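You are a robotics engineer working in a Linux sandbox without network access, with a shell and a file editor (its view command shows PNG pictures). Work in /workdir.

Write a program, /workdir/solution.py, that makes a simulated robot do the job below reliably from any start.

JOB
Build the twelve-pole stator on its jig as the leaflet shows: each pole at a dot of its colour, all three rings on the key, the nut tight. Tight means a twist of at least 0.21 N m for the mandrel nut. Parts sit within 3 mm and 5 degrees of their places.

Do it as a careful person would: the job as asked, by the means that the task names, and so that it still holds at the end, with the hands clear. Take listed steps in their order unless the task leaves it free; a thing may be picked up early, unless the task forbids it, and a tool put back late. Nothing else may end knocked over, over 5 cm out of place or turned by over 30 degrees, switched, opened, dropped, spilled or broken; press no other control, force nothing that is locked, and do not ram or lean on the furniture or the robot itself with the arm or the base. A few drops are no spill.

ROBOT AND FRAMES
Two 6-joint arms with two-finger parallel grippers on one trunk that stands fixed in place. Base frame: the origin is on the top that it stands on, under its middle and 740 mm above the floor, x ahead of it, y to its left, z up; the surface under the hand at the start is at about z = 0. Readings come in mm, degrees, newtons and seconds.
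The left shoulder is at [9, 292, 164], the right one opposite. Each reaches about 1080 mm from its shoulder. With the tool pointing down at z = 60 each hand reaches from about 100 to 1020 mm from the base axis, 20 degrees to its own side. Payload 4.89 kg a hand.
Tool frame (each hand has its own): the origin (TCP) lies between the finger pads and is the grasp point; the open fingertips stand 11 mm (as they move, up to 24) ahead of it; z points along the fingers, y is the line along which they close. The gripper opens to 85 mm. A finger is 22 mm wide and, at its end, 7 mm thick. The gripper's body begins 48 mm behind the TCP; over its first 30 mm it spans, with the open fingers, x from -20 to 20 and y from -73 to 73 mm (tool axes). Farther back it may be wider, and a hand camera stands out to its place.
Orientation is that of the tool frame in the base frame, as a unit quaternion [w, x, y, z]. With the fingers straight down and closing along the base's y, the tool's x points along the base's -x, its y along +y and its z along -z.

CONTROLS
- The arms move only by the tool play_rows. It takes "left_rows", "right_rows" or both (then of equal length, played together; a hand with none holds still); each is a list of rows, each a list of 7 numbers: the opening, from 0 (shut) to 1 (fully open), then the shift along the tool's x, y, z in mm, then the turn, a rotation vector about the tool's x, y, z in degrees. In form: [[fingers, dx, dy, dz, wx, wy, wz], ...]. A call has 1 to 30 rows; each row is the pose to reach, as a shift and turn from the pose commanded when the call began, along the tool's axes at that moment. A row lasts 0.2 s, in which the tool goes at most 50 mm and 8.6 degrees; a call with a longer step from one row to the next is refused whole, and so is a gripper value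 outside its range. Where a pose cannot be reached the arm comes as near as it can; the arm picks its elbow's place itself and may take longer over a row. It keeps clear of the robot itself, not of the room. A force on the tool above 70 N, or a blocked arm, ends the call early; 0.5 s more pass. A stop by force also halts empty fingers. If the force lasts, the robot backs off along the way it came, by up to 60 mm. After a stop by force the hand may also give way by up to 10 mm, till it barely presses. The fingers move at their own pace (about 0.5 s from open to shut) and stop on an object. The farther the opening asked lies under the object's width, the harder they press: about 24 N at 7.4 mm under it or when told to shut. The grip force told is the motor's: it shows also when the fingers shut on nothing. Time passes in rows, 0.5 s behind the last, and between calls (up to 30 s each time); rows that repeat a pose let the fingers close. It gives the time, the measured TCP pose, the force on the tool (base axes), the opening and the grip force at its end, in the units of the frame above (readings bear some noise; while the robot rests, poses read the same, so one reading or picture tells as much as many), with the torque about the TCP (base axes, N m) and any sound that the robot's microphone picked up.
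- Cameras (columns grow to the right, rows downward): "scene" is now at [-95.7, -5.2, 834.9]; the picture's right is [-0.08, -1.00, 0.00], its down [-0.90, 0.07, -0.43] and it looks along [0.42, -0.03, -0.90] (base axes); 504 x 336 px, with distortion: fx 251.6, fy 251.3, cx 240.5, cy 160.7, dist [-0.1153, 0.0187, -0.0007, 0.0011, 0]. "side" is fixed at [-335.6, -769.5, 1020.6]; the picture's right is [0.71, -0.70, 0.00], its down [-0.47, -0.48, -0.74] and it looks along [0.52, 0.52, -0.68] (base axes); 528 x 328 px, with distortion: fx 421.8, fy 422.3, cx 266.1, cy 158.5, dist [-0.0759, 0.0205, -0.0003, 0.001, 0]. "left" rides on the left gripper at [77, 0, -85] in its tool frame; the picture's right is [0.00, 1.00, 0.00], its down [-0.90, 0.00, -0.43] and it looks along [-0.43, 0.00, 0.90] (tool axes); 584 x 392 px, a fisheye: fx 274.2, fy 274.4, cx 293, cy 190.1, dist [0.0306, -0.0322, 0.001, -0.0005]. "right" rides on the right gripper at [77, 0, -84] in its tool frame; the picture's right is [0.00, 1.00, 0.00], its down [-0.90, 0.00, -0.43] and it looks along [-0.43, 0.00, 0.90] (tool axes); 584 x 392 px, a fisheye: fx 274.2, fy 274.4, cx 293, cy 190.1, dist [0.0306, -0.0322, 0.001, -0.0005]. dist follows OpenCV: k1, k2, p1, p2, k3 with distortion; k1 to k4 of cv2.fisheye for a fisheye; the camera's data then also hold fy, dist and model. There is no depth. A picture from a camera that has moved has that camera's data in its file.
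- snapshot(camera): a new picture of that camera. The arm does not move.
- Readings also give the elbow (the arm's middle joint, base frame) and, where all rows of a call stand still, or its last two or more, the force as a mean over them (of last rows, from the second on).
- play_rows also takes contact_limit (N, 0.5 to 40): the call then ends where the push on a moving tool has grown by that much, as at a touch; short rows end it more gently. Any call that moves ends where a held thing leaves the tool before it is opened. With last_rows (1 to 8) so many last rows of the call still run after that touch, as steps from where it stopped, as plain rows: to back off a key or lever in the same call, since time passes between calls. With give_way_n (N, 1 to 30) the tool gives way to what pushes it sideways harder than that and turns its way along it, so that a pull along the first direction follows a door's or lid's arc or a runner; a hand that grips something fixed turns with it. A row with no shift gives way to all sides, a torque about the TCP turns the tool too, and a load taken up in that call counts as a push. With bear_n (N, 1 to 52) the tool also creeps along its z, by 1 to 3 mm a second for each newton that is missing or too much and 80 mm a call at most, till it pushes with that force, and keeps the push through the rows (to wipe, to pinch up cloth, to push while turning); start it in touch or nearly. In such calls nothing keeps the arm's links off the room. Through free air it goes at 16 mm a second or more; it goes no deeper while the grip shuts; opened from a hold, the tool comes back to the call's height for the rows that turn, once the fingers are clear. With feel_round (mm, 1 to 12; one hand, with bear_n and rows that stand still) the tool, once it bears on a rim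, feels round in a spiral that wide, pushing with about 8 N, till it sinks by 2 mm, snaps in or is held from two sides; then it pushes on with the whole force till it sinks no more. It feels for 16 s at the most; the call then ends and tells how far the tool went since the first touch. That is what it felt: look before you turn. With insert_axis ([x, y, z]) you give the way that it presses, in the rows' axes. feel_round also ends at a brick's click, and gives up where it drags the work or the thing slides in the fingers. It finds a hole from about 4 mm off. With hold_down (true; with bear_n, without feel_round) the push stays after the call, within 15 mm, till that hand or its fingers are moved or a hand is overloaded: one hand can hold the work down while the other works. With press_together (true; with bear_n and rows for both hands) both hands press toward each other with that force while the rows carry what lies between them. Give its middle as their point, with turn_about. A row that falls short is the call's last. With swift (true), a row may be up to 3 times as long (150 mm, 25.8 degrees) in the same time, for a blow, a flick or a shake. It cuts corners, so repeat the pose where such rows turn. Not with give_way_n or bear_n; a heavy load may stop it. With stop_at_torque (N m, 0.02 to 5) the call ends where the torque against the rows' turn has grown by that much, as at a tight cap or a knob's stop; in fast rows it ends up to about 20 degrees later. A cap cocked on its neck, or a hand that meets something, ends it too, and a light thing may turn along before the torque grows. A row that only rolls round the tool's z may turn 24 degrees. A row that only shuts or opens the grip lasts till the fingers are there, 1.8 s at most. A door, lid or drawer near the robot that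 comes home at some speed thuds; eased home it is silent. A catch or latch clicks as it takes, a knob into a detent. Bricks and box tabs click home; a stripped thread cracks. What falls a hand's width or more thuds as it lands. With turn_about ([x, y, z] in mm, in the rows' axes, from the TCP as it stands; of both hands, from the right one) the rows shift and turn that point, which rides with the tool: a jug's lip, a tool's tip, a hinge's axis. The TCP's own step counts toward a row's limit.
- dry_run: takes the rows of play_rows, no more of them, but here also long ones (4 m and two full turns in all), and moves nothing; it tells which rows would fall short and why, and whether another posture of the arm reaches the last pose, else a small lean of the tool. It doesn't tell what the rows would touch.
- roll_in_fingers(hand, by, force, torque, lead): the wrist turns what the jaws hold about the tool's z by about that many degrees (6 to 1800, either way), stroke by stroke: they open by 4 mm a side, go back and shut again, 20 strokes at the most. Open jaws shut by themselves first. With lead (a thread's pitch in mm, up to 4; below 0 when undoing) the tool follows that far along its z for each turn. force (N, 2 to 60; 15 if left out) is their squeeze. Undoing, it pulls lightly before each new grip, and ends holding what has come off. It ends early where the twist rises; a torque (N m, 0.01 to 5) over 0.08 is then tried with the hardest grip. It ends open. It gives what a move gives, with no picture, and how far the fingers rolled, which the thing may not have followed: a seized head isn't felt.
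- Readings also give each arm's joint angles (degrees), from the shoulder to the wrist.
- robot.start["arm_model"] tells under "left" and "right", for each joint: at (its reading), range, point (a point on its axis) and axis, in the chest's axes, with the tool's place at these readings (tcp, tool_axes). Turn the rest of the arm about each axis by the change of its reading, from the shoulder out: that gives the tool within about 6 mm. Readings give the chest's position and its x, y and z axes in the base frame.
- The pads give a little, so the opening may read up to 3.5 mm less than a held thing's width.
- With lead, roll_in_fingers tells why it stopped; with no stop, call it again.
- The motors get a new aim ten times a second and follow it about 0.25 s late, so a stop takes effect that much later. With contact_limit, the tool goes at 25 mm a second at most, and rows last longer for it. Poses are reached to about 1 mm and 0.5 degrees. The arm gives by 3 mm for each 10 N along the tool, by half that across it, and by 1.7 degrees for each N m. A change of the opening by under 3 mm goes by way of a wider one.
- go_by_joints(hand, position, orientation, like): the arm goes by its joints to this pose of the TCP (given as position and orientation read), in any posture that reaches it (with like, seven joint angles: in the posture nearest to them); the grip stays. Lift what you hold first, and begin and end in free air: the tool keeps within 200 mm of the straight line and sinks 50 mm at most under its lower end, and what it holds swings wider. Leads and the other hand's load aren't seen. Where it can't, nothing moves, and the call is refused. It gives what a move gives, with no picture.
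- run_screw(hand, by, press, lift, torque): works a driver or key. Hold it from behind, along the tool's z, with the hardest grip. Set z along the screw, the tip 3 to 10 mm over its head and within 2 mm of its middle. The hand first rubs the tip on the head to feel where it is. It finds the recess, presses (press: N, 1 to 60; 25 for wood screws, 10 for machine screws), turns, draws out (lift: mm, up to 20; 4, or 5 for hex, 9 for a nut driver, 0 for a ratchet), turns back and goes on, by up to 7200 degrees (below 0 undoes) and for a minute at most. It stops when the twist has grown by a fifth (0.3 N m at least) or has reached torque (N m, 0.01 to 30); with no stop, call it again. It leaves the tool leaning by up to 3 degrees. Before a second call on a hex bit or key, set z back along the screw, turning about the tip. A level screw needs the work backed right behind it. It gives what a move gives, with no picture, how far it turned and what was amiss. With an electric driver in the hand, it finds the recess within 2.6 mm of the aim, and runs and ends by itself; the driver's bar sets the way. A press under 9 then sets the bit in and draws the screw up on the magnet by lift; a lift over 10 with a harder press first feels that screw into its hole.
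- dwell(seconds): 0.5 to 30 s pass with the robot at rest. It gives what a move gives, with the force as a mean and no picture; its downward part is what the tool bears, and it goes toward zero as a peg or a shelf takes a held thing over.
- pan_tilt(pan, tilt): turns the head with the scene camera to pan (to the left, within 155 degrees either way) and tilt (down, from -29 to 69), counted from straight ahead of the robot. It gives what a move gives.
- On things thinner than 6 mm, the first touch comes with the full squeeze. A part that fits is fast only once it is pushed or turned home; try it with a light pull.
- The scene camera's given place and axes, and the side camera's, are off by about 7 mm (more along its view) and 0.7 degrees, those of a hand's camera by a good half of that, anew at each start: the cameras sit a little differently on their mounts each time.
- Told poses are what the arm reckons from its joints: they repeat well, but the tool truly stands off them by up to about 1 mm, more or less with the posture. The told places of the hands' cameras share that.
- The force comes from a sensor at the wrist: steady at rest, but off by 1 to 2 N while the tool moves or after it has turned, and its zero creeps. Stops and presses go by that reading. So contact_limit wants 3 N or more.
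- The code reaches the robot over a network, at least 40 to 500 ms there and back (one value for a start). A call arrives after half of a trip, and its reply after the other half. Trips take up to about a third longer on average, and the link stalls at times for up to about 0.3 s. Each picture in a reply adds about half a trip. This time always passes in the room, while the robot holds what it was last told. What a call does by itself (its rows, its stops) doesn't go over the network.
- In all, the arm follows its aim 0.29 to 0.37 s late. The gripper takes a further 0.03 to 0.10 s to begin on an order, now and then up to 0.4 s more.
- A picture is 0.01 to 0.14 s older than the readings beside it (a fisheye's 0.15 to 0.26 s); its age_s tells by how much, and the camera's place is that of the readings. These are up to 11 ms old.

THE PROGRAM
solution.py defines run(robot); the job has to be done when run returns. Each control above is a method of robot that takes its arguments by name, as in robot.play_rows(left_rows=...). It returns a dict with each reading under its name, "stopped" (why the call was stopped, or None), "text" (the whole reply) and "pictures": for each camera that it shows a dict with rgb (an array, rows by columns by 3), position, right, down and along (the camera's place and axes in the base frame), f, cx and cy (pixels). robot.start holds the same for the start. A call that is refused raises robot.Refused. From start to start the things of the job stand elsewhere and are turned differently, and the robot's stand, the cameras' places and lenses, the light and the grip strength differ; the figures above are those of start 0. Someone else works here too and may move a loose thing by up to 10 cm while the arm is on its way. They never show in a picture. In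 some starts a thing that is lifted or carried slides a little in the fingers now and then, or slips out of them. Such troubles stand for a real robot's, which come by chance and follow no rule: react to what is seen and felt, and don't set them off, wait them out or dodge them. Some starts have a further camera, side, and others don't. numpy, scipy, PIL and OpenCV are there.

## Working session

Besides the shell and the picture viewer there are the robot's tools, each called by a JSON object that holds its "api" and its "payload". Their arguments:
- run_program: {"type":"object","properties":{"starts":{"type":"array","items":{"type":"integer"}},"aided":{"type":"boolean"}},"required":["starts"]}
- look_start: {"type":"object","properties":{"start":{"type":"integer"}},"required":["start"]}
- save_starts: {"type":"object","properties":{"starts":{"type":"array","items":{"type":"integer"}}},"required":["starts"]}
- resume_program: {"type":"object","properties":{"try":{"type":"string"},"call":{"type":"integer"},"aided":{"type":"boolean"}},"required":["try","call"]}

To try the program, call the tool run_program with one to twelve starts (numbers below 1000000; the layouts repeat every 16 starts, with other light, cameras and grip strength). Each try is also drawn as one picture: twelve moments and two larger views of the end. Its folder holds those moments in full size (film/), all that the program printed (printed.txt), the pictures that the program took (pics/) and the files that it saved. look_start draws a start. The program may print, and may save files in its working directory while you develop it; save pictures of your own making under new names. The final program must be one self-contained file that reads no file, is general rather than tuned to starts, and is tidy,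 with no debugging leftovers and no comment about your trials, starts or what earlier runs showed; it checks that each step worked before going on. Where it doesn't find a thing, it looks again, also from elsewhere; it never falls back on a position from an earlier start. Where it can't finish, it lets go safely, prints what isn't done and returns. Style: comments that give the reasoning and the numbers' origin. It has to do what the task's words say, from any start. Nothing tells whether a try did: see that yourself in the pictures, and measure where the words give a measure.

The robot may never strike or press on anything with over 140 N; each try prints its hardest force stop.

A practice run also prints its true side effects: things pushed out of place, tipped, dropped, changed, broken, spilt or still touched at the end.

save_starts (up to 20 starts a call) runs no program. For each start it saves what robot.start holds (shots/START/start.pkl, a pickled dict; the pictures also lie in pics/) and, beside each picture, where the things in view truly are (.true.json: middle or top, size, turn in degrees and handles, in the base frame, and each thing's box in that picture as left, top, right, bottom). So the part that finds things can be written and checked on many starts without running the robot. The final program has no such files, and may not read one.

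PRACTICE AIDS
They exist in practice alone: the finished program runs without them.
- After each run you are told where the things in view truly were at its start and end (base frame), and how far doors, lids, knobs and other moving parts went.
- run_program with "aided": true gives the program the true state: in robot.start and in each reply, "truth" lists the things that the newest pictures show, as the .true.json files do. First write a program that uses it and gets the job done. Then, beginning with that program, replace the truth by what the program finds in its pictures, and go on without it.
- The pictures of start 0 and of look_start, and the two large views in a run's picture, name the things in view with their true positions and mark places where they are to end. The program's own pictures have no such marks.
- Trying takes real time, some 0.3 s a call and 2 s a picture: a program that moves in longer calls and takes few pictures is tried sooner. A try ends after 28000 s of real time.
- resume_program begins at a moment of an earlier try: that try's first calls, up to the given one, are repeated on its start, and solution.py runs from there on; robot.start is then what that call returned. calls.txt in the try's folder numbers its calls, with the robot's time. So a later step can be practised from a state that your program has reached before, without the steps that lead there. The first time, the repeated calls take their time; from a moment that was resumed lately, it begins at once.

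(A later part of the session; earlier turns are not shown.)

```bash
cd /workdir; cat dev/src/f_arm.py dev/src/g_cell.py
```

```text
# ---------------------------------------------------------------- keeping clear

class Setback(Exception):
    """A step did not go as planned."""


class Unreachable(Setback):
    """A move was not begun, since the arm can't make it."""


def block(low, high, pose=np.eye(4), rounding=0.0):
    """An obstacle: a box between two corners in the pose's frame, grown by a rounding."""
    low, high = np.array(low, float), np.array(high, float)
    return inverse(pose @ shift(*(low + high) / 2)), (high - low) / 2, rounding


def rod(start, end, radius):
    along = unit(np.subtract(end, start))
    across = unit(np.cross(along, [0.31, 0.57, 0.76]))
    return block((0, 0, 0), (0, 0, length(np.subtract(end, start))),
                 frame(across, np.cross(along, across), along, start), radius)


def clearance(balls, obstacles):
    """The least gap between balls (rows of x, y, z, radius) and obstacles."""
    poses, halves, roundings = map(np.array, zip(*obstacles))
    beyond = np.abs(balls[:, :3] @ poses[:, :3, :3].swapaxes(1, 2) + poses[:, None, :3, 3]) - halves[:, None]
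    gaps = np.linalg.norm(np.maximum(beyond, 0), axis=2) + np.minimum(beyond.max(2), 0)
    return (gaps - roundings[:, None] - balls[:, 3]).min()


def drum(radius, low, high, pose):
    """An upright cylinder, as a star of boxes."""
    half = 0.27 * radius
    return [block((-radius, -half, low), (radius, half, high), pose @ turn(z=angle)) for angle in range(0, 180, 30)]


# The head's mast with its bracket and foot, as triangulated.
MAST = [rod((0, 0, 105), (-200, 0, 800), 18), block((-110, -25, 85), (74, 25, 108)),
        block((-20, -20, -50), (20, 20, 60), rounding=25), block((-240, -70, 770), (-60, 70, 920))]


def walls(jig):
    """The jig is bolted to the bench, 615 mm from the wall on the left and 500 mm from the one behind."""
    place = shift(*jig[:2, 3])
    return [block((-2000, 612, -100), (2000, 900, 2000), place), block((497, -2000, -100), (800, 2000, 2000), place)]


def leaflet_block(foot):
    half = LEAFLET_WIDTH / 2 + 10
    return block((0, -half, 0), (140, half, LEAFLET_HEIGHT), foot @ turn(y=LEAFLET_LEAN))


# ---------------------------------------------------------------- the arms

DOWN = turn(y=180)      # the fingers point down, the camera is on the robot's side
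FULL_OPENING = 85.0
ROW_SHIFT, ROW_TURN = 45.0, 8.0  # a little under a row's limits
TRAVEL_HEIGHT = 160.0   # of the TCP: a held pole clears the mandrel by 20 mm


def finger_points(opening):
    """Points all over the fingers and their links, in the tool frame."""
    boxes = gripper_boxes(opening)[:-1]
    shares = np.array(list(itertools.product(np.linspace(0, 1, 4), np.linspace(0, 1, 3), np.linspace(0, 1, 4))))
    return (boxes[:, :1] + shares * (boxes[:, 1:] - boxes[:, :1])).reshape(-1, 3)


def hand_balls(tool, opening):
    """Balls that stand for fingers, palm, wrist and camera."""
    rest = np.array([[0, 0, -90, 42], [0, 0, -120, 42], [0, 0, -160, 42], [0, 0, -200, 45], [0, 0, -255, 48],
                     [80, 0, -98, 26], [48, 0, -115, 24]])
    balls = np.vstack([at_height(finger_points(opening), 0), rest])
    return np.column_stack([carry(tool, balls[:, :3]), balls[:, 3]])


class Arm:
    """One arm: its geometry, its moves and its camera."""

    def __init__(self, robot, hand):
        self.robot, self.hand = robot, hand
        model = robot.start["arm_model"][hand]
        chest = frame(*robot.start["chest axes"], robot.start["chest position"])
        self.used = np.any(model["axis"], axis=1)  # of the seven joints told, six exist
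        self.rest_points = carry(chest, model["point"])[self.used]
        self.rest_axes = np.array([unit(axis) for axis in np.array(model["axis"])[self.used] @ chest[:3, :3].T])
        self.rest_joints = np.array(model["at"])[self.used]
        self.rest_tool = chest @ frame(*model["tool_axes"], model["tcp"])
        self.limits = np.array(model["range"])[self.used] + [4, -4]
        self.limits[2] = 15, 156  # short of straight, and of the forearm meeting the arm's foot
        self.base = self.rest_points[0]
        self.mount, self.jig, self.parked_at = NOMINAL_MOUNT, None, None
        self.read(robot.start)
        self.aim, self.aim_is_sure, self.asked_opening = self.pose, False, FULL_OPENING

    # Geometry

    def chain(self, joints):
        """The tool's pose, and each joint's point and axis."""
        moved, points, axes = np.eye(4), [], []
        for point, axis, angle in zip(self.rest_points, self.rest_axes, joints - self.rest_joints):
            points.append(carry(moved, point))
            axes.append(moved[:3, :3] @ axis)
            swing = turn(*axis * angle)
            swing[:3, 3] = point - swing[:3, :3] @ point
            moved = moved @ swing
        return moved @ self.rest_tool, np.array(points), np.array(axes)

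    def solve(self, pose, near=None):
        """Joint angles for a pose, with the elbow up or close to given ones; None if out of reach."""
        if near is None:
            wrist = carry(pose, [0, 0, -242]) - self.base
            # The wrist sits 134 mm to the inner side of the arm's plane.
            swing = np.arctan2(wrist[1], wrist[0]) * self.rest_axes[0, 2] - np.arcsin(min(1, 134 / length(wrist[:2])))
            joints = np.array([np.degrees(swing), 10.0, 110.0, 120.0, 90.0, 0.0])
            now = self.chain(joints)[0]
            twist = inverse(now) @ pose
            joints[5] = np.degrees(np.arctan2(twist[1, 0] - twist[0, 1], twist[0, 0] + twist[1, 1]))
            joints[5] *= np.sign(self.rest_axes[5] @ self.rest_tool[:3, 2])
        else:
            joints = np.array(near, float)
        for _ in range(20):
            now, points, axes = self.chain(joints)
            error = np.concatenate([pose[:3, 3] - now[:3, 3], rotation_vector(pose @ inverse(now))])
            if length(error) < 0.05:
                joints[5] = wrap(joints[5]) if near is None else joints[5]
                return joints if (joints == joints.clip(*self.limits.T)).all() and 20 < joints[4] < 160 else None
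            jacobian = np.vstack([np.radians(np.cross(axes, now[:3, 3] - points)).T, axes.T])
            step = np.linalg.solve(jacobian.T @ jacobian + 1e-3 * np.eye(6), jacobian.T @ error)
            joints += step * min(1.0, 30 / np.abs(step).max())
        return None

    def links(self, joints):
        """The tool's pose and the links as (start, end, radius), from the foot outward."""
        tool, (base, shoulder, elbow, wrist1, wrist2, wrist3), _ = self.chain(joints)
        inward = unit(shoulder - base)
        return tool, [(base * [1, 1, 0], base * [1, 1, 0.1], 76), (base * [1, 1, 0], base * [1, 1, 1.1], 62),
                      (base, shoulder + 20 * inward, 64), (shoulder, elbow + 131 * inward, 56),
                      (elbow, elbow + 150 * inward, 63), (elbow, wrist1, 46),
                      (wrist1 - 15 * inward, wrist2, 46), (wrist2 + 15 * unit(wrist2 - wrist3), wrist3, 46)]

    def body(self, joints):
        """The whole arm as obstacles for the other one."""
        tool, links = self.links(joints)
        return [rod(*link) for link in links] + [block((-45, -75, -300), (105, 75, 25), tool)]

    def room(self, joints, opening, obstacles):
        """The least gap of the arm to the obstacles, to itself and, but for the hand, to the bench."""
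        tool, links = self.links(joints)
        hand = hand_balls(tool, opening)
        rest = np.vstack([at_height(np.linspace(start, end, 2 + int(length(end - start) / 50)), radius)
                          for start, end, radius in links[2:]])
        low_things = 50.0
        return min(clearance(np.vstack([hand, rest]), obstacles), clearance(hand, [rod(*link) for link in links[:6]]),
                   (rest[:, 2] - rest[:, 3]).min() - low_things)

    def swing_through(self, postures):
        """Joint angles and poses, a row apart, along straight lines in joint space."""
        path = []
        for start, end in zip(postures, postures[1:]):
            probes = [self.chain(joints)[0] for joints in np.linspace(start, end, 7)]
            rows = 6 * np.max([np.divide(apart(a, b), (ROW_SHIFT, ROW_TURN)) for a, b in zip(probes, probes[1:])])
            path += [(joints, self.chain(joints)[0]) for joints in np.linspace(start, end, int(rows) + 2)[1:]]
        return path

    def route(self, start, goal, opening, obstacles):
        """A free path between two postures, or None. It rises, crosses and comes down,
        higher and nearer to the bench's middle where the short way is blocked."""
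        ends = [self.chain(joints)[0] for joints in (start, goal)]
        needed = min(12.0, *(self.room(joints, opening, obstacles) - 1 for joints in (start, goal)))
        lowest = min(TRAVEL_HEIGHT, *(pose[2, 3] for pose in ends)) - 8

        def above(joints, pose, height, inward):
            aside = inward * unit(np.array([300.0, 1.0]) - pose[:2, 3])
            rise = max(0.0, height - pose[2, 3])
            return [self.solve(shift(*aside * share ** 2, rise * share) @ pose, joints) for share in (0.3, 0.6, 1.0)]

        detours = [(TRAVEL_HEIGHT, 0), (TRAVEL_HEIGHT, 70), (280, 0), (280, 70), (TRAVEL_HEIGHT, 160), (380, 160)]
        for (i, first), (j, last) in sorted(itertools.product(enumerate(detours), repeat=2),
                                            key=lambda pair: pair[0][0] + pair[1][0]):
            postures = [start, *above(start, ends[0], *first), *above(goal, ends[1], *last)[::-1], goal]
            if any(joints is None for joints in postures):
                continue
            postures = [start] + [b for a, b in zip(postures, postures[1:]) if np.abs(a - b).max() > 0.05]
            path = self.swing_through(postures)
            if all(pose[2, 3] > lowest and self.room(joints, opening, obstacles) > needed for joints, pose in path):
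                return [pose for _, pose in path] or ends[1:]
        return None

    # Moves

    def read(self, reply):
        w, x, y, z = reply[self.hand + "_orientation"]
        self.pose = shift(*reply[self.hand + "_position"])
        self.pose[:3, :3] = Rotation.from_quat([x, y, z, w]).as_matrix()
        self.joints = np.array(reply[self.hand + "_joint angles"])[self.used]
        self.opening = float(np.clip(reply[self.hand + "_width"], 0, FULL_OPENING))
        self.force = np.array(reply.get(self.hand + "_mean force", reply[self.hand + "_wrist_force"]))
        self.reply = reply

    def rows(self, poses):
        return {self.hand + "_rows": [[self.asked_opening / FULL_OPENING, *difference(self.aim, pose).tolist()]
                                      for pose in poses]}

    def follow(self, poses, **options):
        """Plays a row for each pose. Returns True if a touch that was asked for ended it.

        Rows count from the pose last commanded, which the robot doesn't tell, so it is kept here.
        """
        for first in range(0, len(poses), 20):  # 20 rows turn by less than half a turn
            part = poses[first:first + 20]
            self.read(self.robot.play_rows(**self.rows(part), **options))
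            self.parked_at = None
            stopped = self.reply["stopped"]
            if stopped and "as was asked" in stopped:
                # The command now lies on the line that was played, as far along as the tool got.
                line = difference(self.aim, part[-1])
                share = difference(self.aim, self.pose)[:3] @ line[:3] / max(line[:3] @ line[:3], 1e-6)
                self.aim, self.aim_is_sure = self.aim @ nudge(line * np.clip(share, 0, 1)), False
                return True
            if stopped or "out of reach" in self.reply["text"]:
                self.aim, self.aim_is_sure = self.pose, False
                raise Setback(f"the {self.hand} arm stopped: {stopped or 'out of reach'}")
            self.aim = part[-1]
        return False

    def confirm(self, poses):
        """Asks the robot too, which keeps a wider berth of itself than the model here does."""
        answer = self.robot.dry_run(**self.rows(poses))["text"]
        if "fall short" in answer:
            log('  unreachable', poses[-1][:3,3], answer[:150])
            raise Unreachable(answer)

    def renew_aim(self):
        """After a stop the commanded pose is known only roughly; a move by joints sets it anew."""
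        if not self.aim_is_sure:
            x, y, z, w = Rotation.from_matrix(self.aim[:3, :3]).as_quat().tolist()
            self.read(self.robot.go_by_joints(hand=self.hand, position=self.aim[:3, 3].tolist(), orientation=[w, x, y, z],
                                              like=self.reply[self.hand + "_joint angles"]))
            self.aim_is_sure = not self.reply["stopped"]

    def move(self, pose, pace=ROW_SHIFT, rest=0, **options):
        """Goes straight to a pose at pace mm a row, and stays for some rows."""
        line = difference(self.aim, pose)
        count = int(max(length(line[:3]) / pace, length(line[3:]) / ROW_TURN)) + 1
        return self.follow([self.aim @ nudge(line * (i + 1) / count) for i in range(count)] + [pose] * rest, **options)

    def set_opening(self, opening, rest=3):
        self.asked_opening = float(np.clip(opening, 0, FULL_OPENING))
        self.follow([self.aim] * rest)

    def look(self, obstacles=()):
        picture = self.robot.snapshot(camera=self.hand)["pictures"][self.hand]
        # The picture tells the tool's turn with one digit more than the readings do.
        tool = frame(picture["right"], picture["down"], picture["along"], picture["position"]) @ inverse(NOMINAL_MOUNT)
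        tool[:3, 3] = self.pose[:3, 3]
        fingers = [block(*box, tool) for box in gripper_boxes(self.opening)[:-1]]
        return View(picture, tool @ self.mount, self.hand, tool, [*fingers, *obstacles])


def looking_at(point, distance, yaw, lean, above_middle=0.0):
    """The tool pose whose camera has the point at that distance, so many degrees above the
    picture's middle. The camera looks straight down at a lean of 25.5 degrees."""
    pose = turn(z=yaw) @ DOWN @ turn(y=lean)
    return shift(*point - carry(pose @ NOMINAL_MOUNT @ turn(x=above_middle), [0, 0, distance])) @ pose


# ---------------------------------------------------------------- the two arms together

# An idle arm stands upright, with its hand 690 mm up and so above the other arm. Only
# its shoulder is then in the way, and that is swung to one of these angles.
PARKING_SWINGS = (10.0, 35.0, 60.0, 75.0, -12.0)


def parked(swing):
    return np.array([swing, 0.0, 32.0, 32.0, 90.0, 0.0])


class Cell:
    """Moves one arm at a time, with the other one out of its way."""

    def __init__(self, robot):
        self.robot = robot
        self.arms = [Arm(robot, "left"), Arm(robot, "right")]
        self.leaflet = find_leaflet(self.fixed_view(robot.start["pictures"]["scene"]))
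        self.fixtures = MAST + [leaflet_block(self.leaflet)]
        self.jig = None

    @staticmethod
    def fixed_view(picture):
        return View(picture, frame(picture["right"], picture["down"], picture["along"], picture["position"]))

    def other(self, arm):
        return self.arms[arm is self.arms[0]]

    def obstacles(self, arm, swing=None):
        other = self.other(arm)
        return self.fixtures + other.body(other.joints if swing is None else parked(swing))

    def reach(self, arm, poses, opening):
        """How an arm can take some poses in a row: the room that it has there (up to
        20 mm), its first posture and the other arm's swing. None if it can't."""
        postures = []
        for pose in poses:
            postures.append(arm.solve(pose, postures[-1] if postures else None))
            if postures[-1] is None:
                return None
        best = None
        for swing in sorted(PARKING_SWINGS, key=lambda swing: swing != self.other(arm).parked_at):
            obstacles = self.obstacles(arm, swing)
            room = min(20.0, *(arm.room(joints, opening, obstacles) for joints in postures))
            if room > (best[0] + 0.5 if best else 2.0):
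                best = room, postures[0], swing
            if room >= min(20.0, *(arm.room(joints, opening, self.fixtures) for joints in postures)):
                break
        return best

    def travel(self, arm, joints, pose=None, then=()):
        path = arm.route(arm.joints, joints, max(arm.opening, arm.asked_opening), self.obstacles(arm))
        if path is None:
            raise Unreachable(f"no free way for the {arm.hand} arm")
        path += [path[-1] if pose is None else pose] * 2  # at rest, so that a picture taken next is not one from the way
        for first in range(0, len(path), 20):
            arm.confirm(path[first:first + 20] + list(then if first + 20 >= len(path) else ()))
            arm.follow(path[first:first + 20])

    def park(self, arm, swing):
        if arm.parked_at != swing:
            self.travel(arm, parked(swing))
            arm.parked_at = swing

    def go(self, arm, pose, then=()):
        """Brings an arm to a pose, such that the poses which follow can be taken too."""
        way = self.reach(arm, [pose, *then], arm.asked_opening or arm.opening)
        if way is None:
            raise Unreachable(f"the {arm.hand} arm can't reach {np.round(pose[:3, 3])}")
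        _, joints, swing = way
        if self.other(arm).parked_at != swing:
            try:
                self.park(self.other(arm), swing)
            except Unreachable:
                self.park(arm, PARKING_SWINGS[0])
                self.park(self.other(arm), swing)
        self.travel(arm, joints, pose, then)
        arm.renew_aim()

    def view_from(self, arm, poses):
        """A picture from the first of the poses that the arm gets to with room to spare."""
        for pose in poses:
            if self.jig is not None and clearance(hand_balls(pose, arm.asked_opening), drum(30, 0, 95, self.jig)) < 10:
                continue  # too near the finished stack's top
            way = self.reach(arm, [pose], arm.asked_opening)
            if way and way[0] >= 15:
                try:
                    self.go(arm, pose)
                    return arm.look(self.obstacles(arm))
                except Unreachable:
                    continue
        return None

    def calibrate(self, arm):
        """Finds the jig and this hand's camera mount. Returns the views taken."""
        arm.asked_opening = FULL_OPENING
        for y in (0, 150, -150, 0):
            overview = self.view_from(arm, [looking_at(np.array([300, y, 0]), 380, 0, 15)])
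            jig = overview and find_jig(overview)
            if jig is None:
                continue
            if self.jig is None:
                self.fixtures += walls(jig)
            self.jig = jig
            # Views from all round tell the mount's shift from the jig's; different leans tell its height.
            middle, views = carry(jig, [0, 0, PLATE_TOP]), [overview]
            for yaw, distance, lean, above in ((90, 230, 0, 5), (10, 210, 20, 8), (-50, 280, -18, 0),
                                               (-100, 215, 0, 18), (-180, 235, 0, 0)):
                yaw *= np.sign(arm.base[1])
                view = self.view_from(arm, [looking_at(middle, distance, yaw * share, lean, above) for share in (1, 0.8)])
                views += [view] if view else []
            mount, jig, misfit = calibrate(views, jig)
            if misfit < 0.5:
                self.jig = face_the_key(views, jig)
                arm.mount, arm.jig = mount, self.jig
                return views
        raise Setback("the jig was not found")
```

```bash
cd /workdir; cat dev/src/h_grips.py dev/src/i_bench.py
```

```text
# ---------------------------------------------------------------- grips

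ALL_ROUND = range(0, 360, 15)
# Where the pads can press on a part: the turns of the closing line from its y axis, the
# width, and the line of contact as x, lowest and highest z; then the z that the pads must
# stay above. Only a part's first hold leaves room for building it in.
HOLDS = {
    "hub": [(range(0, 360, 30), 58.0, 0, 5, 20, 1)],                              # on the teeth
    "flange": [(ALL_ROUND, 33.8, 0, 9, 16.7, 7), (ALL_ROUND, 56.8, 0, 0, 3.5, -9)],  # on the boss, on the rim
    "star ring": [(ALL_ROUND, 54.0, 0, 1.8, 8.4, 1.5)],                           # above the tabs
    "terminal ring": [(ALL_ROUND, 57.0, 0, 1.5, 8, 1)],
    "nut": [(ALL_ROUND, 30.0, 0, 10, 21.5, 4)],                                   # on the head
    **dict.fromkeys(POLE_COLOURS, [((90, 270), 20.6, 0, 32.4, 41.4, 29),          # on the flanges, above the steel
                                   ((90, 270), 30.0, -1.2, 9, 27, 2),             # on dovetail and shoe
                                   ((0, 180), 25.0, 9.5, 7.5, 27.5, 2),           # on the shoe's edges
                                   ((0, 180), 23.0, 8.0, 25, 41, 2)])}            # on the outer flange's edges
STEEPEST = 61.0  # the hand's lean from upright at which its body nears the bench


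def slant(tool):
    return 180.0 - tilt(tool)


class Grip:
    """A way to hold a part. pose is the tool's in the part's frame."""

    def __init__(self, pose, width, opening, fit_to_build, cost):
        self.pose, self.width, self.opening, self.fit_to_build, self.cost = pose, width, opening, fit_to_build, cost

    def tilt_when_set_down(self):
        """How far from upright the part stays if the hand leans as much as it may."""
        return max(0.0, slant(self.pose) - STEEPEST)


class Clutter:
    """Where views show sharp edges round a part: low things without a model, such as a tray's rim."""
    HEIGHT, REACH = 13.0, 90

    def __init__(self, part, views):
        self.corner = part.middle[:2] - self.REACH
        grid = level_grid(self.corner, self.corner + 2 * self.REACH, 1.0, 9.0)
        edges = np.full(grid.shape[:2], np.inf, np.float32)
        for view in views:
            shade = np.log(view.sample(grid)[0].mean(-1).clip(0) + 15)
            sharp = np.abs(cv2.GaussianBlur(shade, (0, 0), 1) - cv2.GaussianBlur(shade, (0, 0), 2))
            outline = np.zeros(grid.shape[:2], np.uint8)
            eye, corners = view.camera[:3, 3], carry(part.pose, part.shape.corners)
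            cast = eye + (corners - eye) * (9.0 - eye[2]) / (corners[:, 2:] - eye[2])
            cv2.fillConvexPoly(outline, cv2.convexHull((cast[:, :2] - self.corner)[:, ::-1].astype(np.int32)), 1)
            clear = ~grow(outline | ~view.shows(grid), 3)
            edges = np.where(clear, np.minimum(edges, ndimage.maximum_filter(sharp * clear, 7)), edges)
        self.edges = np.clip(np.where(np.isfinite(edges), edges, 0) / 0.03 - 0.5, 0, 1)

    def under(self, points):
        low = points[points[:, 2] < self.HEIGHT]
        return ndimage.map_coordinates(self.edges, (low[:, :2] - self.corner).T, order=0).max(initial=0.0)


def pad_placings(part):
    """Tool poses on each hold, from all sides and as deep as the bench allows,
    with the hold's rank and width and the length of the contact."""
    bench = carry(part.pose, part.shape.corners)[:, 2].min() + 1.0
    for rank, (angles, width, x, low, high, lowest) in enumerate(HOLDS[part.name]):
        line, tip = np.linspace([x, 0, low], [x, 0, high], 21), fingertip(width)
        corners = np.array(list(itertools.product((-11, 11), (-width / 2 - 9, width / 2 + 9), [tip])))
        for angle, lean in itertools.product(angles, range(-180, 180, 15)):
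            attitude = turn(z=angle) @ DOWN @ turn(y=lean)
            steepness = np.cos(np.radians(slant(part.pose @ attitude)))
            for aside in (0, -7, 7) if steepness > np.cos(np.radians(STEEPEST)) else ():
                pose = shift(*line.mean(0)) @ attitude @ shift(aside, 0, max((high - low) / 2, 3.0) - tip)
                too_deep = [0.0, (bench - carry(part.pose @ pose, corners)[:, 2].min()) / steepness]
                if abs(lean) < 80:
                    too_deep.append((lowest - carry(pose, corners)[:, 2].min()) / np.cos(np.radians(lean)))
                pose = pose @ shift(z=-max(too_deep))
                on_pad = carry(inverse(pose), line)
                contact = (high - low) * np.mean((np.abs(on_pad[:, 0]) < 11) & (on_pad[:, 2] < tip + 0.1))
                if contact > 3.0 and (abs(lean) < 80 or rank > 0 or part.shape is not POLE):
                    yield pose, rank, width, contact - abs(aside) / 7


def grips(part, obstacles, clutter=None):
    """The grips on a part that leave the hand clear of the obstacles, best first."""
    near = [obstacle for obstacle in obstacles if clearance(at_height(part.middle[None], 0), [obstacle]) < 200]
    near.append(block((-2000, -2000, -100), (2000, 2000, -8)))  # only keeps the hand's body off the bench
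    found = []
    for pose, rank, width, contact in pad_placings(part):
        tool = part.pose @ pose
        for spare in (11.0, 6.0):
            balls = hand_balls(tool, width + spare)
            gap = clearance(balls, near)
            if gap > 4:
                break
        # A pole must go deep into its slot before it is let go, and the nut is turned about the tool's axis.
        steepest = 16 if part.shape is POLE or part.name == "flange" else 1 if part.name == "nut" else 31
        grip = Grip(pose, width, width + spare, rank == 0 and slant(pose) < steepest, 0.0)
        grip.cost = ((slant(tool) / 40) ** 2 + (min(slant(pose), STEEPEST) / 40) ** 2 + slant(pose) / 60
                     + grip.tilt_when_set_down() / 6 + 12 / contact + 6 / np.clip(gap, 0.1, 8) + 6 / spare
                     + 4 * (not grip.fit_to_build) + (3 * clutter.under(balls) if clutter else 0))
        found += [grip] if gap > 1.5 else []
    return sorted(found, key=lambda grip: grip.cost)


# ---------------------------------------------------------------- the loose parts

HOVER = 42.0      # the open fingers wait this far back from their grip, above any part
TOUCH = 6.0       # N; well above the force sensor's error
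CREEP = 1.5       # mm a row: the arm's lag then adds some 8 N to a touch


class Bench:
    """Knows where the loose parts are, picks them up and sets them down."""

    def __init__(self, cell):
        self.cell, self.parts, self.built, self.views = cell, [], [], []
        self.held = None  # arm, part and grip

    def blocks(self, but=None):
        """The jig and the parts as obstacles."""
        jig = self.cell.jig
        return (drum(PLATE_RADIUS, 0, PLATE_TOP, jig) + drum(22.6, 0, 18, jig) + drum(12, 0, STUD_TOP, jig)
                + [box for part in self.parts + self.built if part is not but for box in part.blocks()])

    def may_hold_a_part(self, point):
        """The next job's kit begins 440 mm to the right of the jig."""
        feet = [rod(arm.base * [1, 1, 0], arm.base, 70) for arm in self.cell.arms]
        taken = self.cell.fixtures + feet + drum(22.6, 0, 18, self.cell.jig) + [b for p in self.built for b in p.blocks()]
        return clearance(np.array([[*point[:2], 15, 0]]), taken) > 3 and point[1] > self.cell.jig[1, 3] - 470

    # Looking

    def overview(self, arm, point, turned_by=0):
        """A view of some 400 mm of the bench round a point."""
        arm.asked_opening = FULL_OPENING
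        outward = np.degrees(np.arctan2(*(point - arm.base)[1::-1])) + turned_by
        return self.cell.view_from(arm, [looking_at(point * [1, 1, 0], distance, outward + yaw, lean, 12)
                                         for distance in (330, 400) for lean in (10, 0, -10) for yaw in (0, 40, -40)])

    def survey(self, arm, turned_by=0):
        """Each arm looks at the far bench on its own side, and at the near bench round the other arm."""
        side = np.sign(arm.base[1])
        for x, y in ((430, 60), (420, 320), (250, 200), (90, -120), (150, -330)):
            view = self.overview(arm, np.array([x, y * side, 0.0]), turned_by)
            self.views += [view] if view else []

    def take_stock(self, views, low=(-100, -520), high=(660, 540)):
        found = find_parts(views, low, high, self.may_hold_a_part)
        self.parts = found + [old for old in self.parts
                              if all(length(old.middle - new.middle) > 25 for new in found)]

    def arms_for(self, point):
        """The arm that reaches a point more easily comes first; neither reaches near its own foot."""
        return sorted(self.cell.arms, key=lambda arm: abs(length((point - arm.base)[:2]) - 500))

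    def search_round(self, point):
        """Takes stock as far round a point as a thing may have been moved."""
        arm = self.arms_for(point)[0]
        views = [view for view in (self.overview(arm, point, angle) for angle in (35, -35)) if view]
        if views:
            self.take_stock(views, point[:2] - 140, point[:2] + 140)

    def find(self, name):
        """A part of that name; the whole bench is searched again if none is known."""
        for turned_by in (None, 45, -45):
            if turned_by is not None:
                self.views = []
                for arm in self.cell.arms:
                    self.survey(arm, turned_by)
                self.take_stock(self.views)
            parts = [part for part in self.parts if part.name == name]
            if parts:
                return max(parts, key=lambda part: part.merit - part.failures)
        raise Setback(f"no {name} in sight")

    def close_view(self, arm, part, views):
        """A close view from another side than those so far. The part is kept out of the hand's shadow."""
        arm.asked_opening, point = FULL_OPENING, part.middle
        outward = np.degrees(np.arctan2(*(point - arm.base)[1::-1]))
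        screens = self.cell.obstacles(arm) + self.blocks(but=part)

        def is_useful(pose):
            eye = carry(pose, NOMINAL_MOUNT[:3, 3])
            sight = np.column_stack([np.linspace(point, eye, 12), np.linspace(22, 0, 12)])[3:]
            return (clearance(sight, screens) > 0
                    and all(unit(eye - point) @ unit(view.camera[:3, 3] - point) < 0.94 for view in views))  # 20 degrees

        poses = (looking_at(point, distance, outward + yaw, lean, 10) for distance in (160, 210, 280)
                 for lean in (-6, -20) for yaw in (45, -45, 0, 90, -90, 135, -135))
        return self.cell.view_from(arm, filter(is_useful, poses))

    def inspect(self, arm, part):
        """Locates a part closely with one hand's camera. Returns it with the views."""
        views = []
        for _ in range(4):
            view = self.close_view(arm, part, views)
            if view is None:
                break
            views.append(view)
            if len(views) < 2:
                continue
            found = locate(part.name, part.middle, 12, views, may_have_fallen=True)
            if not found.convincing or not all(found.shows_in(view) for view in views):
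                self.parts.remove(part)
                self.search_round(part.middle)
                raise Setback("it is not where it was")
            found = found.refitted(views)
            if part.name in (*POLE_COLOURS, "nut") or tilt(found.pose) > 45 or find_keyway(found, views):
                part.pose = found.pose
                return views
        raise Unreachable("it can't be seen well enough")

    # Handling

    def plans(self, part, arms, seats, clutter=None):
        """Arms and grips with which a part can be picked up, and then built in or else set down."""
        for grip in grips(part, self.cell.fixtures + self.blocks(but=part), clutter):
            tool = part.pose @ grip.pose
            for arm in arms:
                if self.cell.reach(arm, [tool @ shift(z=-back) for back in (HOVER, HOVER / 2, 0)], grip.opening):
                    goals = [arm.jig @ seat @ grip.pose for seat in seats]
                    if not grip.fit_to_build or any(self.cell.reach(arm, [shift(z=75) @ goal, goal], grip.width) for goal in goals):
                        yield arm, grip

    def pick_up(self, part, seats):
        first = next(self.plans(part, self.arms_for(part.middle), seats), None)
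        arm = first[0] if first else self.arms_for(part.middle)[0]
        for arm in (arm, self.cell.other(arm)):
            try:
                views = self.inspect(arm, part)
            except Unreachable:
                continue
            plans = self.plans(part, [arm], seats, Clutter(part, views))
            for _, grip in itertools.islice(plans, part.failures, part.failures + 25):
                tool = part.pose @ grip.pose
                arm.asked_opening = grip.opening
                try:
                    self.cell.go(arm, tool @ shift(z=-HOVER), [tool @ shift(z=-HOVER / 2), tool])
                except Unreachable:
                    continue
                return self.grasp(arm, part, grip, views)
        part.failures += 1
        raise Setback("no grip on it is in reach")

    def grasp(self, arm, part, grip, views):
        view = arm.look(self.cell.obstacles(arm))
        found = part.refitted(views + [view])
        if not found.shows_in(view) or length(found.middle - part.middle) > 2.5:
            raise Setback("it has moved")
        part.pose = found.pose
        part.failures += 1  # so that another grip is tried, should this one fail
        tool = part.pose @ grip.pose
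        arm.move(tool @ shift(z=-HOVER / 2), pace=5, contact_limit=TOUCH)
        if arm.move(tool, pace=2.5, rest=2, contact_limit=TOUCH):
            raise Setback("a finger met something")
        arm.set_opening(0)
        if abs(arm.opening - grip.width) > 3.0:
            arm.set_opening(grip.opening)
            raise Setback(f"the fingers shut to {arm.opening:.1f} mm, not {grip.width:.1f} mm")
        # The pads centre and square the part between them; along them it stays where it was.
        missed = difference(tool, arm.pose)
        grip.pose, grip.width = grip.pose @ shift(missed[0], 0, missed[2]), arm.opening
        self.parts.remove(part)
        self.held = arm, part, grip
        arm.move(shift(z=8) @ arm.aim, pace=4)
        arm.move(arm.aim @ shift(z=8 - HOVER), pace=15)

    def feel_held(self):
        arm, _, grip = self.held
        if abs(arm.opening - grip.width) > 4.0:
            raise Setback("it has slipped from the fingers")

    def see_held(self, view):
        """Corrects the grip if the part has slid between the pads. Returns by how much, in mm and degrees."""
        self.feel_held()
        arm, part, grip = self.held
        expected = view.tool @ inverse(grip.pose)
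        found = Part(part.name, expected, [view], (4, 0.5, 4, 0.5, 10, 0.5), axes=attitude_of(grip.pose))
        log('held', difference(shift(*carry(expected,part.shape.middle))@attitude_of(view.tool), shift(*found.middle)@attitude_of(found.pose@grip.pose)), np.array([found.score, found.edges, found.colour]))
        return 0, 0

    def free_spots(self, near):
        """Plain places on the bench with room all round, nearest first."""
        spots = level_grid((140, -380), (480, 380), 20, 0).reshape(-1, 3)
        obstacles = self.cell.fixtures + self.blocks()
        for point in sorted(spots, key=lambda point: length(point - near)):
            if clearance(np.array([[*point[:2], 10, 0]]), obstacles) > 62:
                area = point + level_grid((-36, -36), (36, 36), 1.5, 0)
                for view in best_views(self.views, point, 1):
                    shade = cv2.GaussianBlur(np.log(view.sample(area)[0].mean(-1).clip(0) + 15), (0, 0), 1)
                    if view.shows(area).all() and np.abs(shade - cv2.GaussianBlur(shade, (0, 0), 2)).max() < 0.04:
                        yield point

    def set_down(self):
        """Stands the held part on a free spot, as upright as the grip allows."""
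        arm, part, grip = self.held
        toward_hand = -grip.pose[:3, 2]
        lean = turn(*unit(np.cross(toward_hand, [0, 0, 1]) + 1e-6 * grip.pose[:3, 1]) * grip.tilt_when_set_down())
        obstacles = self.blocks() + [block((-2000, -2000, -100), (2000, 2000, -10))]
        for point, yaw in itertools.product(itertools.islice(self.free_spots(arm.pose[:3, 3]), 0, 60, 2), range(0, 360, 30)):
            attitude = turn(z=heading(arm.pose) - heading(lean @ grip.pose) + yaw) @ lean
            pose = shift(*point[:2], resting_height(part.shape, attitude)) @ attitude @ shift(*-part.shape.middle)
            tool = pose @ grip.pose
            way = [shift(z=60) @ tool, tool, shift(z=5) @ tool @ shift(z=-HOVER)]
            reach = self.cell.reach(arm, way, grip.opening)
            if not reach or reach[0] < 15 or clearance(hand_balls(tool, grip.opening), obstacles) < 8:
                continue
            try:
                self.cell.go(arm, way[0], way[1:])
            except Unreachable:
                continue
            self.feel_held()
            if arm.move(shift(z=12) @ tool, pace=5, contact_limit=TOUCH):
                arm.move(way[0])
                continue
            arm.move(shift(z=-3) @ tool, pace=1.0, contact_limit=3)
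            arm.set_opening(grip.width + 11)
            self.held, part.pose, part.failures = None, pose, 0
            self.parts.append(part)
            arm.move(way[2], pace=12)
            return
        raise Setback("there is no place to set it down")
```

```bash
cd /workdir; cat dev/src/j_job.py dev/rec.py dev/dbg.py
```

```text
# ---------------------------------------------------------------- building the stator

HUB_TOP, KEY_TOP = 38.0, 71.0
POLE_SEATS = [turn(z=angle) @ shift(39.7, 0, 10.3) for angle in SLOT_ANGLES]
# The leaflet's steps: each part with its places in the jig's frame. The parts stack up on the mandrel's collar.
STEPS = {"hub": [shift(z=18)], **{colour: POLE_SEATS[i::3] for i, colour in enumerate(POLE_COLOURS)},
         "flange": [shift(z=HUB_TOP)], "star ring": [shift(z=55)], "terminal ring": [shift(z=64)], "nut": [shift(z=72)]}
ATTEMPTS = 8


class Job:
    def __init__(self, robot):
        self.robot = robot
        self.cell = Cell(robot)
        self.bench = Bench(self.cell)
        self.to_do = {name: list(seats) for name, seats in STEPS.items()}

    def build(self):
        for arm in self.cell.arms:
            self.bench.views += self.cell.calibrate(arm)
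            self.bench.survey(arm)
        self.bench.take_stock(self.bench.views)
        for name, seats in self.to_do.items():
            while seats:
                self.install(name, seats)

    def install(self, name, seats):
        for _ in range(ATTEMPTS):
            part = self.bench.find(name)
            try:
                self.bench.pick_up(part, seats)
                arm, _, grip = self.bench.held
                if not grip.fit_to_build:
                    self.bench.set_down()
                    continue
                number, seat = self.bring_over(seats)
                if name in POLE_COLOURS:
                    self.slide_in_pole(seat)
                elif name == "nut":
                    self.screw_on_nut(seat)
                else:
                    self.slide_on_ring(seat)
                part.pose = seat
                self.check_by_sight(arm, part)
                self.bench.built.append(part)
                del seats[number]
                return
            except Setback as setback:
                print(f"{name}: {setback}")
                self.recover()
        raise Setback(f"gave up on the {name}")

    def recover(self):
        """Backs the working hand out and frees it."""
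        for arm in self.cell.arms:
            if arm.pose[2, 3] < 110:
                arm.move(arm.aim @ shift(z=-30), pace=10)
        if self.bench.held:
            arm, _, grip = self.bench.held
            if arm.opening < 3:
                self.bench.held = None
                self.bench.search_round(arm.pose[:3, 3])
            else:
                self.bench.set_down()

    def bring_over(self, seats):
        """Carries the held part over one of its seats. Returns which, and its pose as seen from there."""
        arm, part, grip = self.bench.held
        underside = 58.0 if part.shape is POLE else STUD_TOP + 8  # above the poles, or the stud
        goals = [arm.jig @ seat @ grip.pose for seat in seats]
        for number in np.argsort([apart(arm.pose, goal)[1] for goal in goals]):
            try:
                self.cell.go(arm, shift(z=underside - seats[number][2, 3]) @ goals[number], [goals[number]])
            except Unreachable:
                continue
            view = arm.look()
            self.bench.see_held(view)
            return number, jig_seen_in(view, arm.jig) @ seats[number]
        raise Setback("its seat is out of reach")

    def lower(self, pose, pace=CREEP):
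        """Moves the held part to a pose, or till it touches. Returns how far above the pose it ends."""
        arm, _, grip = self.bench.held
        touched = arm.move(pose @ grip.pose, pace=pace, rest=2, contact_limit=TOUCH)
        self.bench.feel_held()
        log('  lower', touched, pose[2,3].round(1), difference(pose, arm.pose @ inverse(grip.pose)), arm.force, arm.opening)
        return (arm.pose @ inverse(grip.pose))[2, 3] - pose[2, 3]

    def let_go(self, spare):
        arm, _, grip = self.bench.held
        arm.set_opening(grip.width + spare)
        self.bench.held = None

    def slide_in_pole(self, seat):
        arm, _, grip = self.bench.held
        # The inner pad is wider than the gap between the neighbours, so it has to stay above them.
        pads = carry(grip.pose, finger_points(grip.width))[:, 2].min()
        release = POLE.height - pads + 1.5
        # Held outward, the pole's inner flange passes the hub's edge; the slot's mouth then draws it in.
        for outward, aside in ((0.9, 0), (1.4, 1.3), (1.4, -1.3), (0, 0), (2.4, 0), (1.4, 2.6), (1.4, -2.6)):
            if (self.lower(seat @ shift(outward, aside, 32), pace=4) < 2
                    and self.lower(seat @ shift(outward, aside, 14)) < 2
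                    and self.lower(seat @ shift(outward / 2, aside, release)) < 2):
                break
            arm.move(shift(z=14) @ arm.aim, pace=5)
        else:
            raise Setback("it doesn't go into its slot")
        self.let_go(4.0)
        # With a narrow opening, both fingertips press on the tops of the flanges.
        narrow = 12.0
        upright = seat @ turn(z=heading(grip.pose) + 180) @ DOWN
        pressing = shift(z=POLE.height + fingertip(narrow)) @ upright
        arm.move(shift(z=release + 4) @ arm.aim, pace=8)
        arm.asked_opening = narrow
        arm.move(shift(z=release + 5) @ pressing, rest=2)
        self.press(arm, pressing)

    def press(self, arm, pressing):
        """Pushes a part home, and checks that it then stands as high as it should."""
        arm.move(shift(z=-3) @ pressing, pace=CREEP, rest=2, contact_limit=12)
        proud = arm.pose[2, 3] - pressing[2, 3]
        log('  press', round(proud, 1), arm.force)
        arm.move(shift(z=35) @ pressing, pace=20)
        if abs(proud) > 2:
            raise Setback(f"it stands {proud:.1f} mm off its height")

    def slide_on_ring(self, seat):
        arm, part, grip = self.bench.held
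        over_key = KEY_TOP - seat[2, 3]
        for angle in (0, 7, -7, 14, -14):
            if (self.lower(seat @ turn(z=angle) @ shift(z=over_key + 4), pace=4) < 2
                    and self.lower(seat @ turn(z=angle) @ shift(z=over_key - 6)) < 2):
                break
            arm.move(shift(z=6) @ arm.aim, pace=5)
        else:
            raise Setback("it doesn't go over the key")
        self.lower(seat @ turn(z=angle) @ shift(z=min(4, over_key - 6)), pace=3)
        proud = self.lower(seat @ turn(z=angle) @ shift(z=-2)) - 2
        if proud > 2:
            raise Setback(f"it jams {proud:.1f} mm above its seat")
        self.let_go(4.0 if part.name == "flange" else 9.0)  # the flange's boss lies between the poles
        arm.move(shift(z=STUD_TOP + 5 - seat[2, 3]) @ arm.aim, pace=15)

    def screw_on_nut(self, seat):
        arm, part, grip = self.bench.held
        self.lower(seat @ shift(z=13), pace=3)
        self.lower(seat, pace=1)
        log('NUT', arm.reply['text'])
        raise SystemExit

    def check_by_sight(self, arm, part):
        arm.asked_opening = FULL_OPENING
        outward = np.degrees(np.arctan2(*(part.middle - arm.base)[1::-1]))
        view = self.cell.view_from(arm, [looking_at(part.middle, 180, yaw, 5, 10) for yaw in (heading(arm.pose) + 180, outward)])
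        found = Part(part.name, part.pose, [view], (3, 3, 0.5, 0.5, 0.5, 5))
        log('  sight', difference(part.pose, found.pose), np.array([found.score, found.edges, found.colour]))


def run(robot):
    job = Job(robot)
    try:
        job.build()
    except Setback as setback:
        print(setback)
    except SystemExit:
        pass

# ---- dev only
import pickle as _pk, time as _time
np.set_printoptions(precision=2,suppress=True,linewidth=170)
_N=[0]; TAG=['']
def _save(v,robot_truth=None):
    d=dict(v.__dict__); d['rgb']=v.raw; del d['raw']; d['truth']=robot_truth
    _pk.dump(d,open(f'v{_N[0]:03d}_{TAG[0]}.pkl','wb')); _N[0]+=1
_vi=View.__init__
def _vi2(self,picture,*a,**k): _vi(self,picture,*a,**k); self.raw=np.asarray(picture['rgb'],np.uint8)
View.__init__=_vi2
_look=Arm.look
def _look2(self,*a):
    v=_look(self,*a); v.hand=self.hand; v.n=_N[0]; _save(v,self.reply.get('truth')); return v
Arm.look=_look2
_LOG=open('log.txt','w')
def log(*a): print(*a,file=_LOG,flush=True)

def _wrap(cls,name,after=None):
    f=getattr(cls,name)
    def g(self,*a,**k):
        old=TAG[0]; TAG[0]={'calibrate':'cal'}.get(name,name)
        try: r=f(self,*a,**k)
        finally: TAG[0]=old
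        if after: after(self,r,*a)
        return r
    setattr(cls,name,g)
_CALLS=[0]
def _truth(arm,p):
    T=arm.reply.get('truth')
    if not T: return ''
    t=min(T,key=lambda t:length(t['centre']-p.middle)); return f"true {t['name']} {t['centre']} y{t['yaw']} t{t['tilt']}"
_wrap(Cell,'calibrate',lambda s,r,arm:(_pk.dump((arm.mount,arm.jig),open(f'mount_{arm.hand}.pkl','wb')),log(arm.hand,difference(NOMINAL_MOUNT,arm.mount),arm.jig[:3,3],round(heading(arm.jig),2))))
_wrap(Bench,'survey'); _wrap(Bench,'search_round'); _wrap(Job,'bring_over')
_wrap(Job,'check_by_sight',lambda s,r,arm,p:log('  placed',p.middle,round(heading(p.pose)),_truth(arm,p)))
_wrap(Bench,'take_stock',lambda s,r,*a:log('stock',len(s.parts),'; '.join(f'{p.name[:4]} {p.middle[0]:.0f},{p.middle[1]:.0f} t{tilt(p.pose):.0f} m{p.merit:.1f}' for p in s.parts)))
_wrap(Bench,'inspect',lambda s,r,arm,p:log(f'INSPECT v{_N[0]} c{_CALLS[0]} cpu{_time.process_time():.0f}',arm.hand,p.name,p.middle,round(heading(p.pose)),round(tilt(p.pose)),_truth(arm,p)))
_wrap(Bench,'grasp',lambda s,r,arm,p,g,v:log(f'  grasp c{_CALLS[0]}',g.pose[:3,3],'slant',round(slant(g.pose)),round(slant(arm.pose)),g.width,g.opening,g.fit_to_build,round(g.cost,1)))
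_wrap(Bench,'set_down',lambda s,r:log(f'  set down c{_CALLS[0]}',s.parts[-1].middle))
_print=print
def log(*a): _print(*a,file=_LOG,flush=True)
def print(*a): log(f'PRINT v{_N[0]} c{_CALLS[0]}',*a); _print(*[str(x)[:130] for x in a])
class _Count:
    def __init__(s,r): s._r=r
    def __getattr__(s,n):
        f=getattr(s._r,n)
        if n in('start','Refused'): return f
        def g(*a,**k):
            _CALLS[0]+=1; r=f(*a,**k); t=r.get('text','')
            if 'heard' in t: log('   HEARD',_CALLS[0],t[t.index('heard'):][:60].split(chr(10))[0])
            return r
        return g
_run=run
def run(robot): _run(_Count(robot)); log('END cpu',round(_time.process_time()))
from sol import *
import pickle,glob,time,sys,os
np.set_printoptions(precision=2,suppress=True,linewidth=170)
def overlay(shape,pose,view,px=400,text='',r=1.15):
    m=carry(pose,shape.middle); p=Patch(view,m,px,2*r*shape.radius/px)
    f=shape.tone[shape.draw(inverse(p.camera)@pose,p.focal,px)]
    e=(f!=np.roll(f,1,0))|(f!=np.roll(f,1,1))
    im=(255*(np.clip(p.rgb,0,255)/255)**.7); im[e]=im[e]*.4+np.array([0,255,255])*.6
    g=np.isfinite(p.screen); im[(g!=np.roll(g,1,0))|(g!=np.roll(g,1,1))]=(255,0,255)
    im=im.astype(np.uint8); cv2.putText(im,text,(3,14),0,.45,(255,255,255),3); cv2.putText(im,text,(3,14),0,.45,(160,0,0),1); return im
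def tile(o,out='a',cols=4):
    o=list(o)
    while len(o)%cols: o.append(o[0]*0)
    cv2.imwrite(f'/workdir/pics/{out}.png',np.vstack([np.hstack(o[i:i+cols]) for i in range(0,len(o),cols)])[...,::-1])
def load_views(run):
    folder=glob.glob(f'/workdir/runs/{run}*')[0]; out=[]
    for f in sorted(glob.glob(folder+'/v*.pkl')):
        d=pickle.load(open(f,'rb')); v=View.__new__(View); v.__dict__.update(d); v.raw=d['rgb']; v.rgb=balanced(d['rgb'].astype(np.float32))
        v.tag=os.path.basename(f)[5:-4]; v.n=int(os.path.basename(f)[1:4])
        m=f'{folder}/mount_{v.hand}.pkl'
        if os.path.exists(m):
            mount,v.jig=pickle.load(open(m,'rb'))
            if v.tag=='cal': v.camera=v.tool@mount
        if 'screens' not in d:
            if not out: st=pickle.load(open(f'/workdir/shots/{int(folder.split("start")[1])}/start.pkl','rb')); leaf=leaflet_block(find_leaflet(Cell.fixed_view(st['pictures']['scene'])))
            v.screens=[block(*b,v.tool) for b in gripper_boxes(v.opening)[:-1]]+FIXTURES+[rod((60,y,0),(60,y,170),62) for y in (420,-420)]+[leaf]
        out.append(v)
    return out
def true_pose(t):
    name={'mandrel nut':'nut','slotted hub':'hub','locking flange':'flange'}.get(t['name'],t['name'].replace(' pole',''))
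    s=SHAPES[name]; h={'terminal ring':18,'star ring':10,'flange':18}.get(name,s.height)
    P=shift(*t['centre'])@turn(z=t['yaw']+(0 if s is POLE else 90))@shift(1.18 if s is POLE else 0,0,-h/2)
    return name,P
```

View /workdir/start0/pics/000_scene.png

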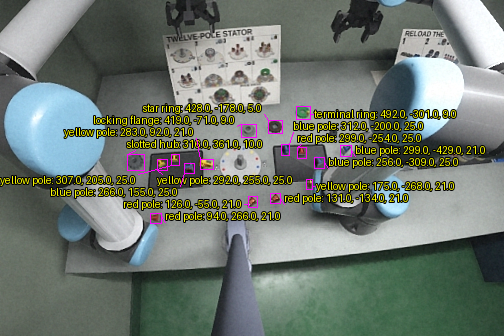

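{"api": "run_program", "payload": {"starts": [9], "aided": true}}

```text
start 9: the program ran to its end; ended at 61 s after 42 calls; force stops 0; side effects: none; picture: runs/008_start9/film.png
truly, at the start (base frame, mm): slotted hub middle [393.0, 3.0, 10.0], turned 144.0 degrees; red pole middle [289.0, -253.0, 25.0], turned -65.0 degrees; yellow pole middle [371.0, 338.0, 21.0], turned 65.0 degrees; blue pole middle [310.0, 178.0, 25.0], turned 67.0 degrees; red pole middle [180.0, -167.0, 22.0], turned -56.0 degrees; yellow pole middle [417.0, 127.0, 25.0], turned -165.0 degrees; blue pole middle [68.0, -285.0, 21.0], turned 131.0 degrees; red pole middle [351.0, 110.0, 25.0], turned -165.0 degrees; yellow pole middle [401.0, 187.0, 25.0], turned -165.0 degrees; blue pole middle [271.0, -324.0, 25.0], turned -130.0 degrees; red pole middle [124.0, 318.0, 21.0], turned -96.0 degrees; yellow pole middle [122.0, -255.0, 21.0], turned 11.0 degrees; blue pole middle [307.0, -203.0, 25.0], turned 180.0 degrees; locking flange middle [160.0, 220.0, 9.0], turned 7.0 degrees; star ring middle [450.0, -108.0, 5.0], turned -147.0 degrees; terminal ring middle [477.0, -249.0, 9.0], turned 108.0 degrees
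truly, at the end (base frame, mm): slotted hub middle [393.0, 3.0, 10.0], turned 144.0 degrees; red pole middle [289.0, -253.0, 25.0], turned -65.0 degrees; yellow pole middle [371.0, 338.0, 21.0], turned 65.0 degrees; blue pole middle [310.0, 178.0, 25.0], turned 67.0 degrees; red pole middle [180.0, -167.0, 22.0], turned -56.0 degrees; yellow pole middle [417.0, 127.0, 25.0], turned -165.0 degrees; blue pole middle [68.0, -285.0, 21.0], turned 131.0 degrees; red pole middle [351.0, 110.0, 25.0], turned -165.0 degrees; yellow pole middle [401.0, 187.0, 25.0], turned -165.0 degrees; blue pole middle [271.0, -324.0, 25.0], turned -130.0 degrees; red pole middle [124.0, 318.0, 21.0], turned -96.0 degrees; yellow pole middle [122.0, -255.0, 21.0], turned 11.0 degrees; blue pole middle [307.0, -203.0, 25.0], turned 180.0 degrees; locking flange middle [160.0, 220.0, 9.0], turned 7.0 degrees; star ring middle [450.0, -108.0, 5.0], turned -147.0 degrees; terminal ring middle [477.0, -249.0, 9.0], turned 108.0 degrees
the jig was not found
```

```bash
cd /workdir; cat runs/008_start9/log.txt; ls runs/008_start9; cut -c1-200 runs/008_start9/calls.txt
```

```text
left [ 0.53 -2.76  6.51 -0.37  0.16 -0.14] [274.28 -29.66   0.02] 179.98
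PRINT v11 c42 the jig was not found
END cpu 10
calls.txt
film
film.png
log.txt
mount_left.pkl
pics
printed.txt
solution.py
v000_cal.pkl
v001_cal.pkl
v002_cal.pkl
v003_cal.pkl
v004_cal.pkl
v005_cal.pkl
v006_survey.pkl
v007_survey.pkl
v008_survey.pkl
v009_survey.pkl
v010_survey.pkl
1 1.7 s dry_run
2 5.3 s play_rows
3 5.5 s dry_run
4 8.2 s play_rows
5 9.2 s go_by_joints
6 9.4 s snapshot
7 9.9 s dry_run
8 14.1 s play_rows
9 14.3 s snapshot
10 14.7 s dry_run
11 19.3 s play_rows
12 19.5 s snapshot
13 19.9 s dry_run
14 24.4 s play_rows
15 24.6 s snapshot
16 25.0 s dry_run
17 28.8 s play_rows
18 29.0 s snapshot
19 29.3 s dry_run
20 33.8 s play_rows
21 34.0 s snapshot
22 35.1 s dry_run
23 39.9 s play_rows
24 40.1 s dry_run
25 41.5 s play_rows
26 41.7 s snapshot
27 42.0 s dry_run
28 44.9 s play_rows
29 45.1 s snapshot
30 45.5 s dry_run
31 47.9 s play_rows
32 48.1 s snapshot
33 48.5 s dry_run
34 50.6 s play_rows
35 50.8 s dry_run
36 54.2 s play_rows
37 54.4 s snapshot
38 54.8 s dry_run
39 57.2 s play_rows
40 57.4 s snapshot
41 58.5 s dry_run
42 60.5 s play_rows
```

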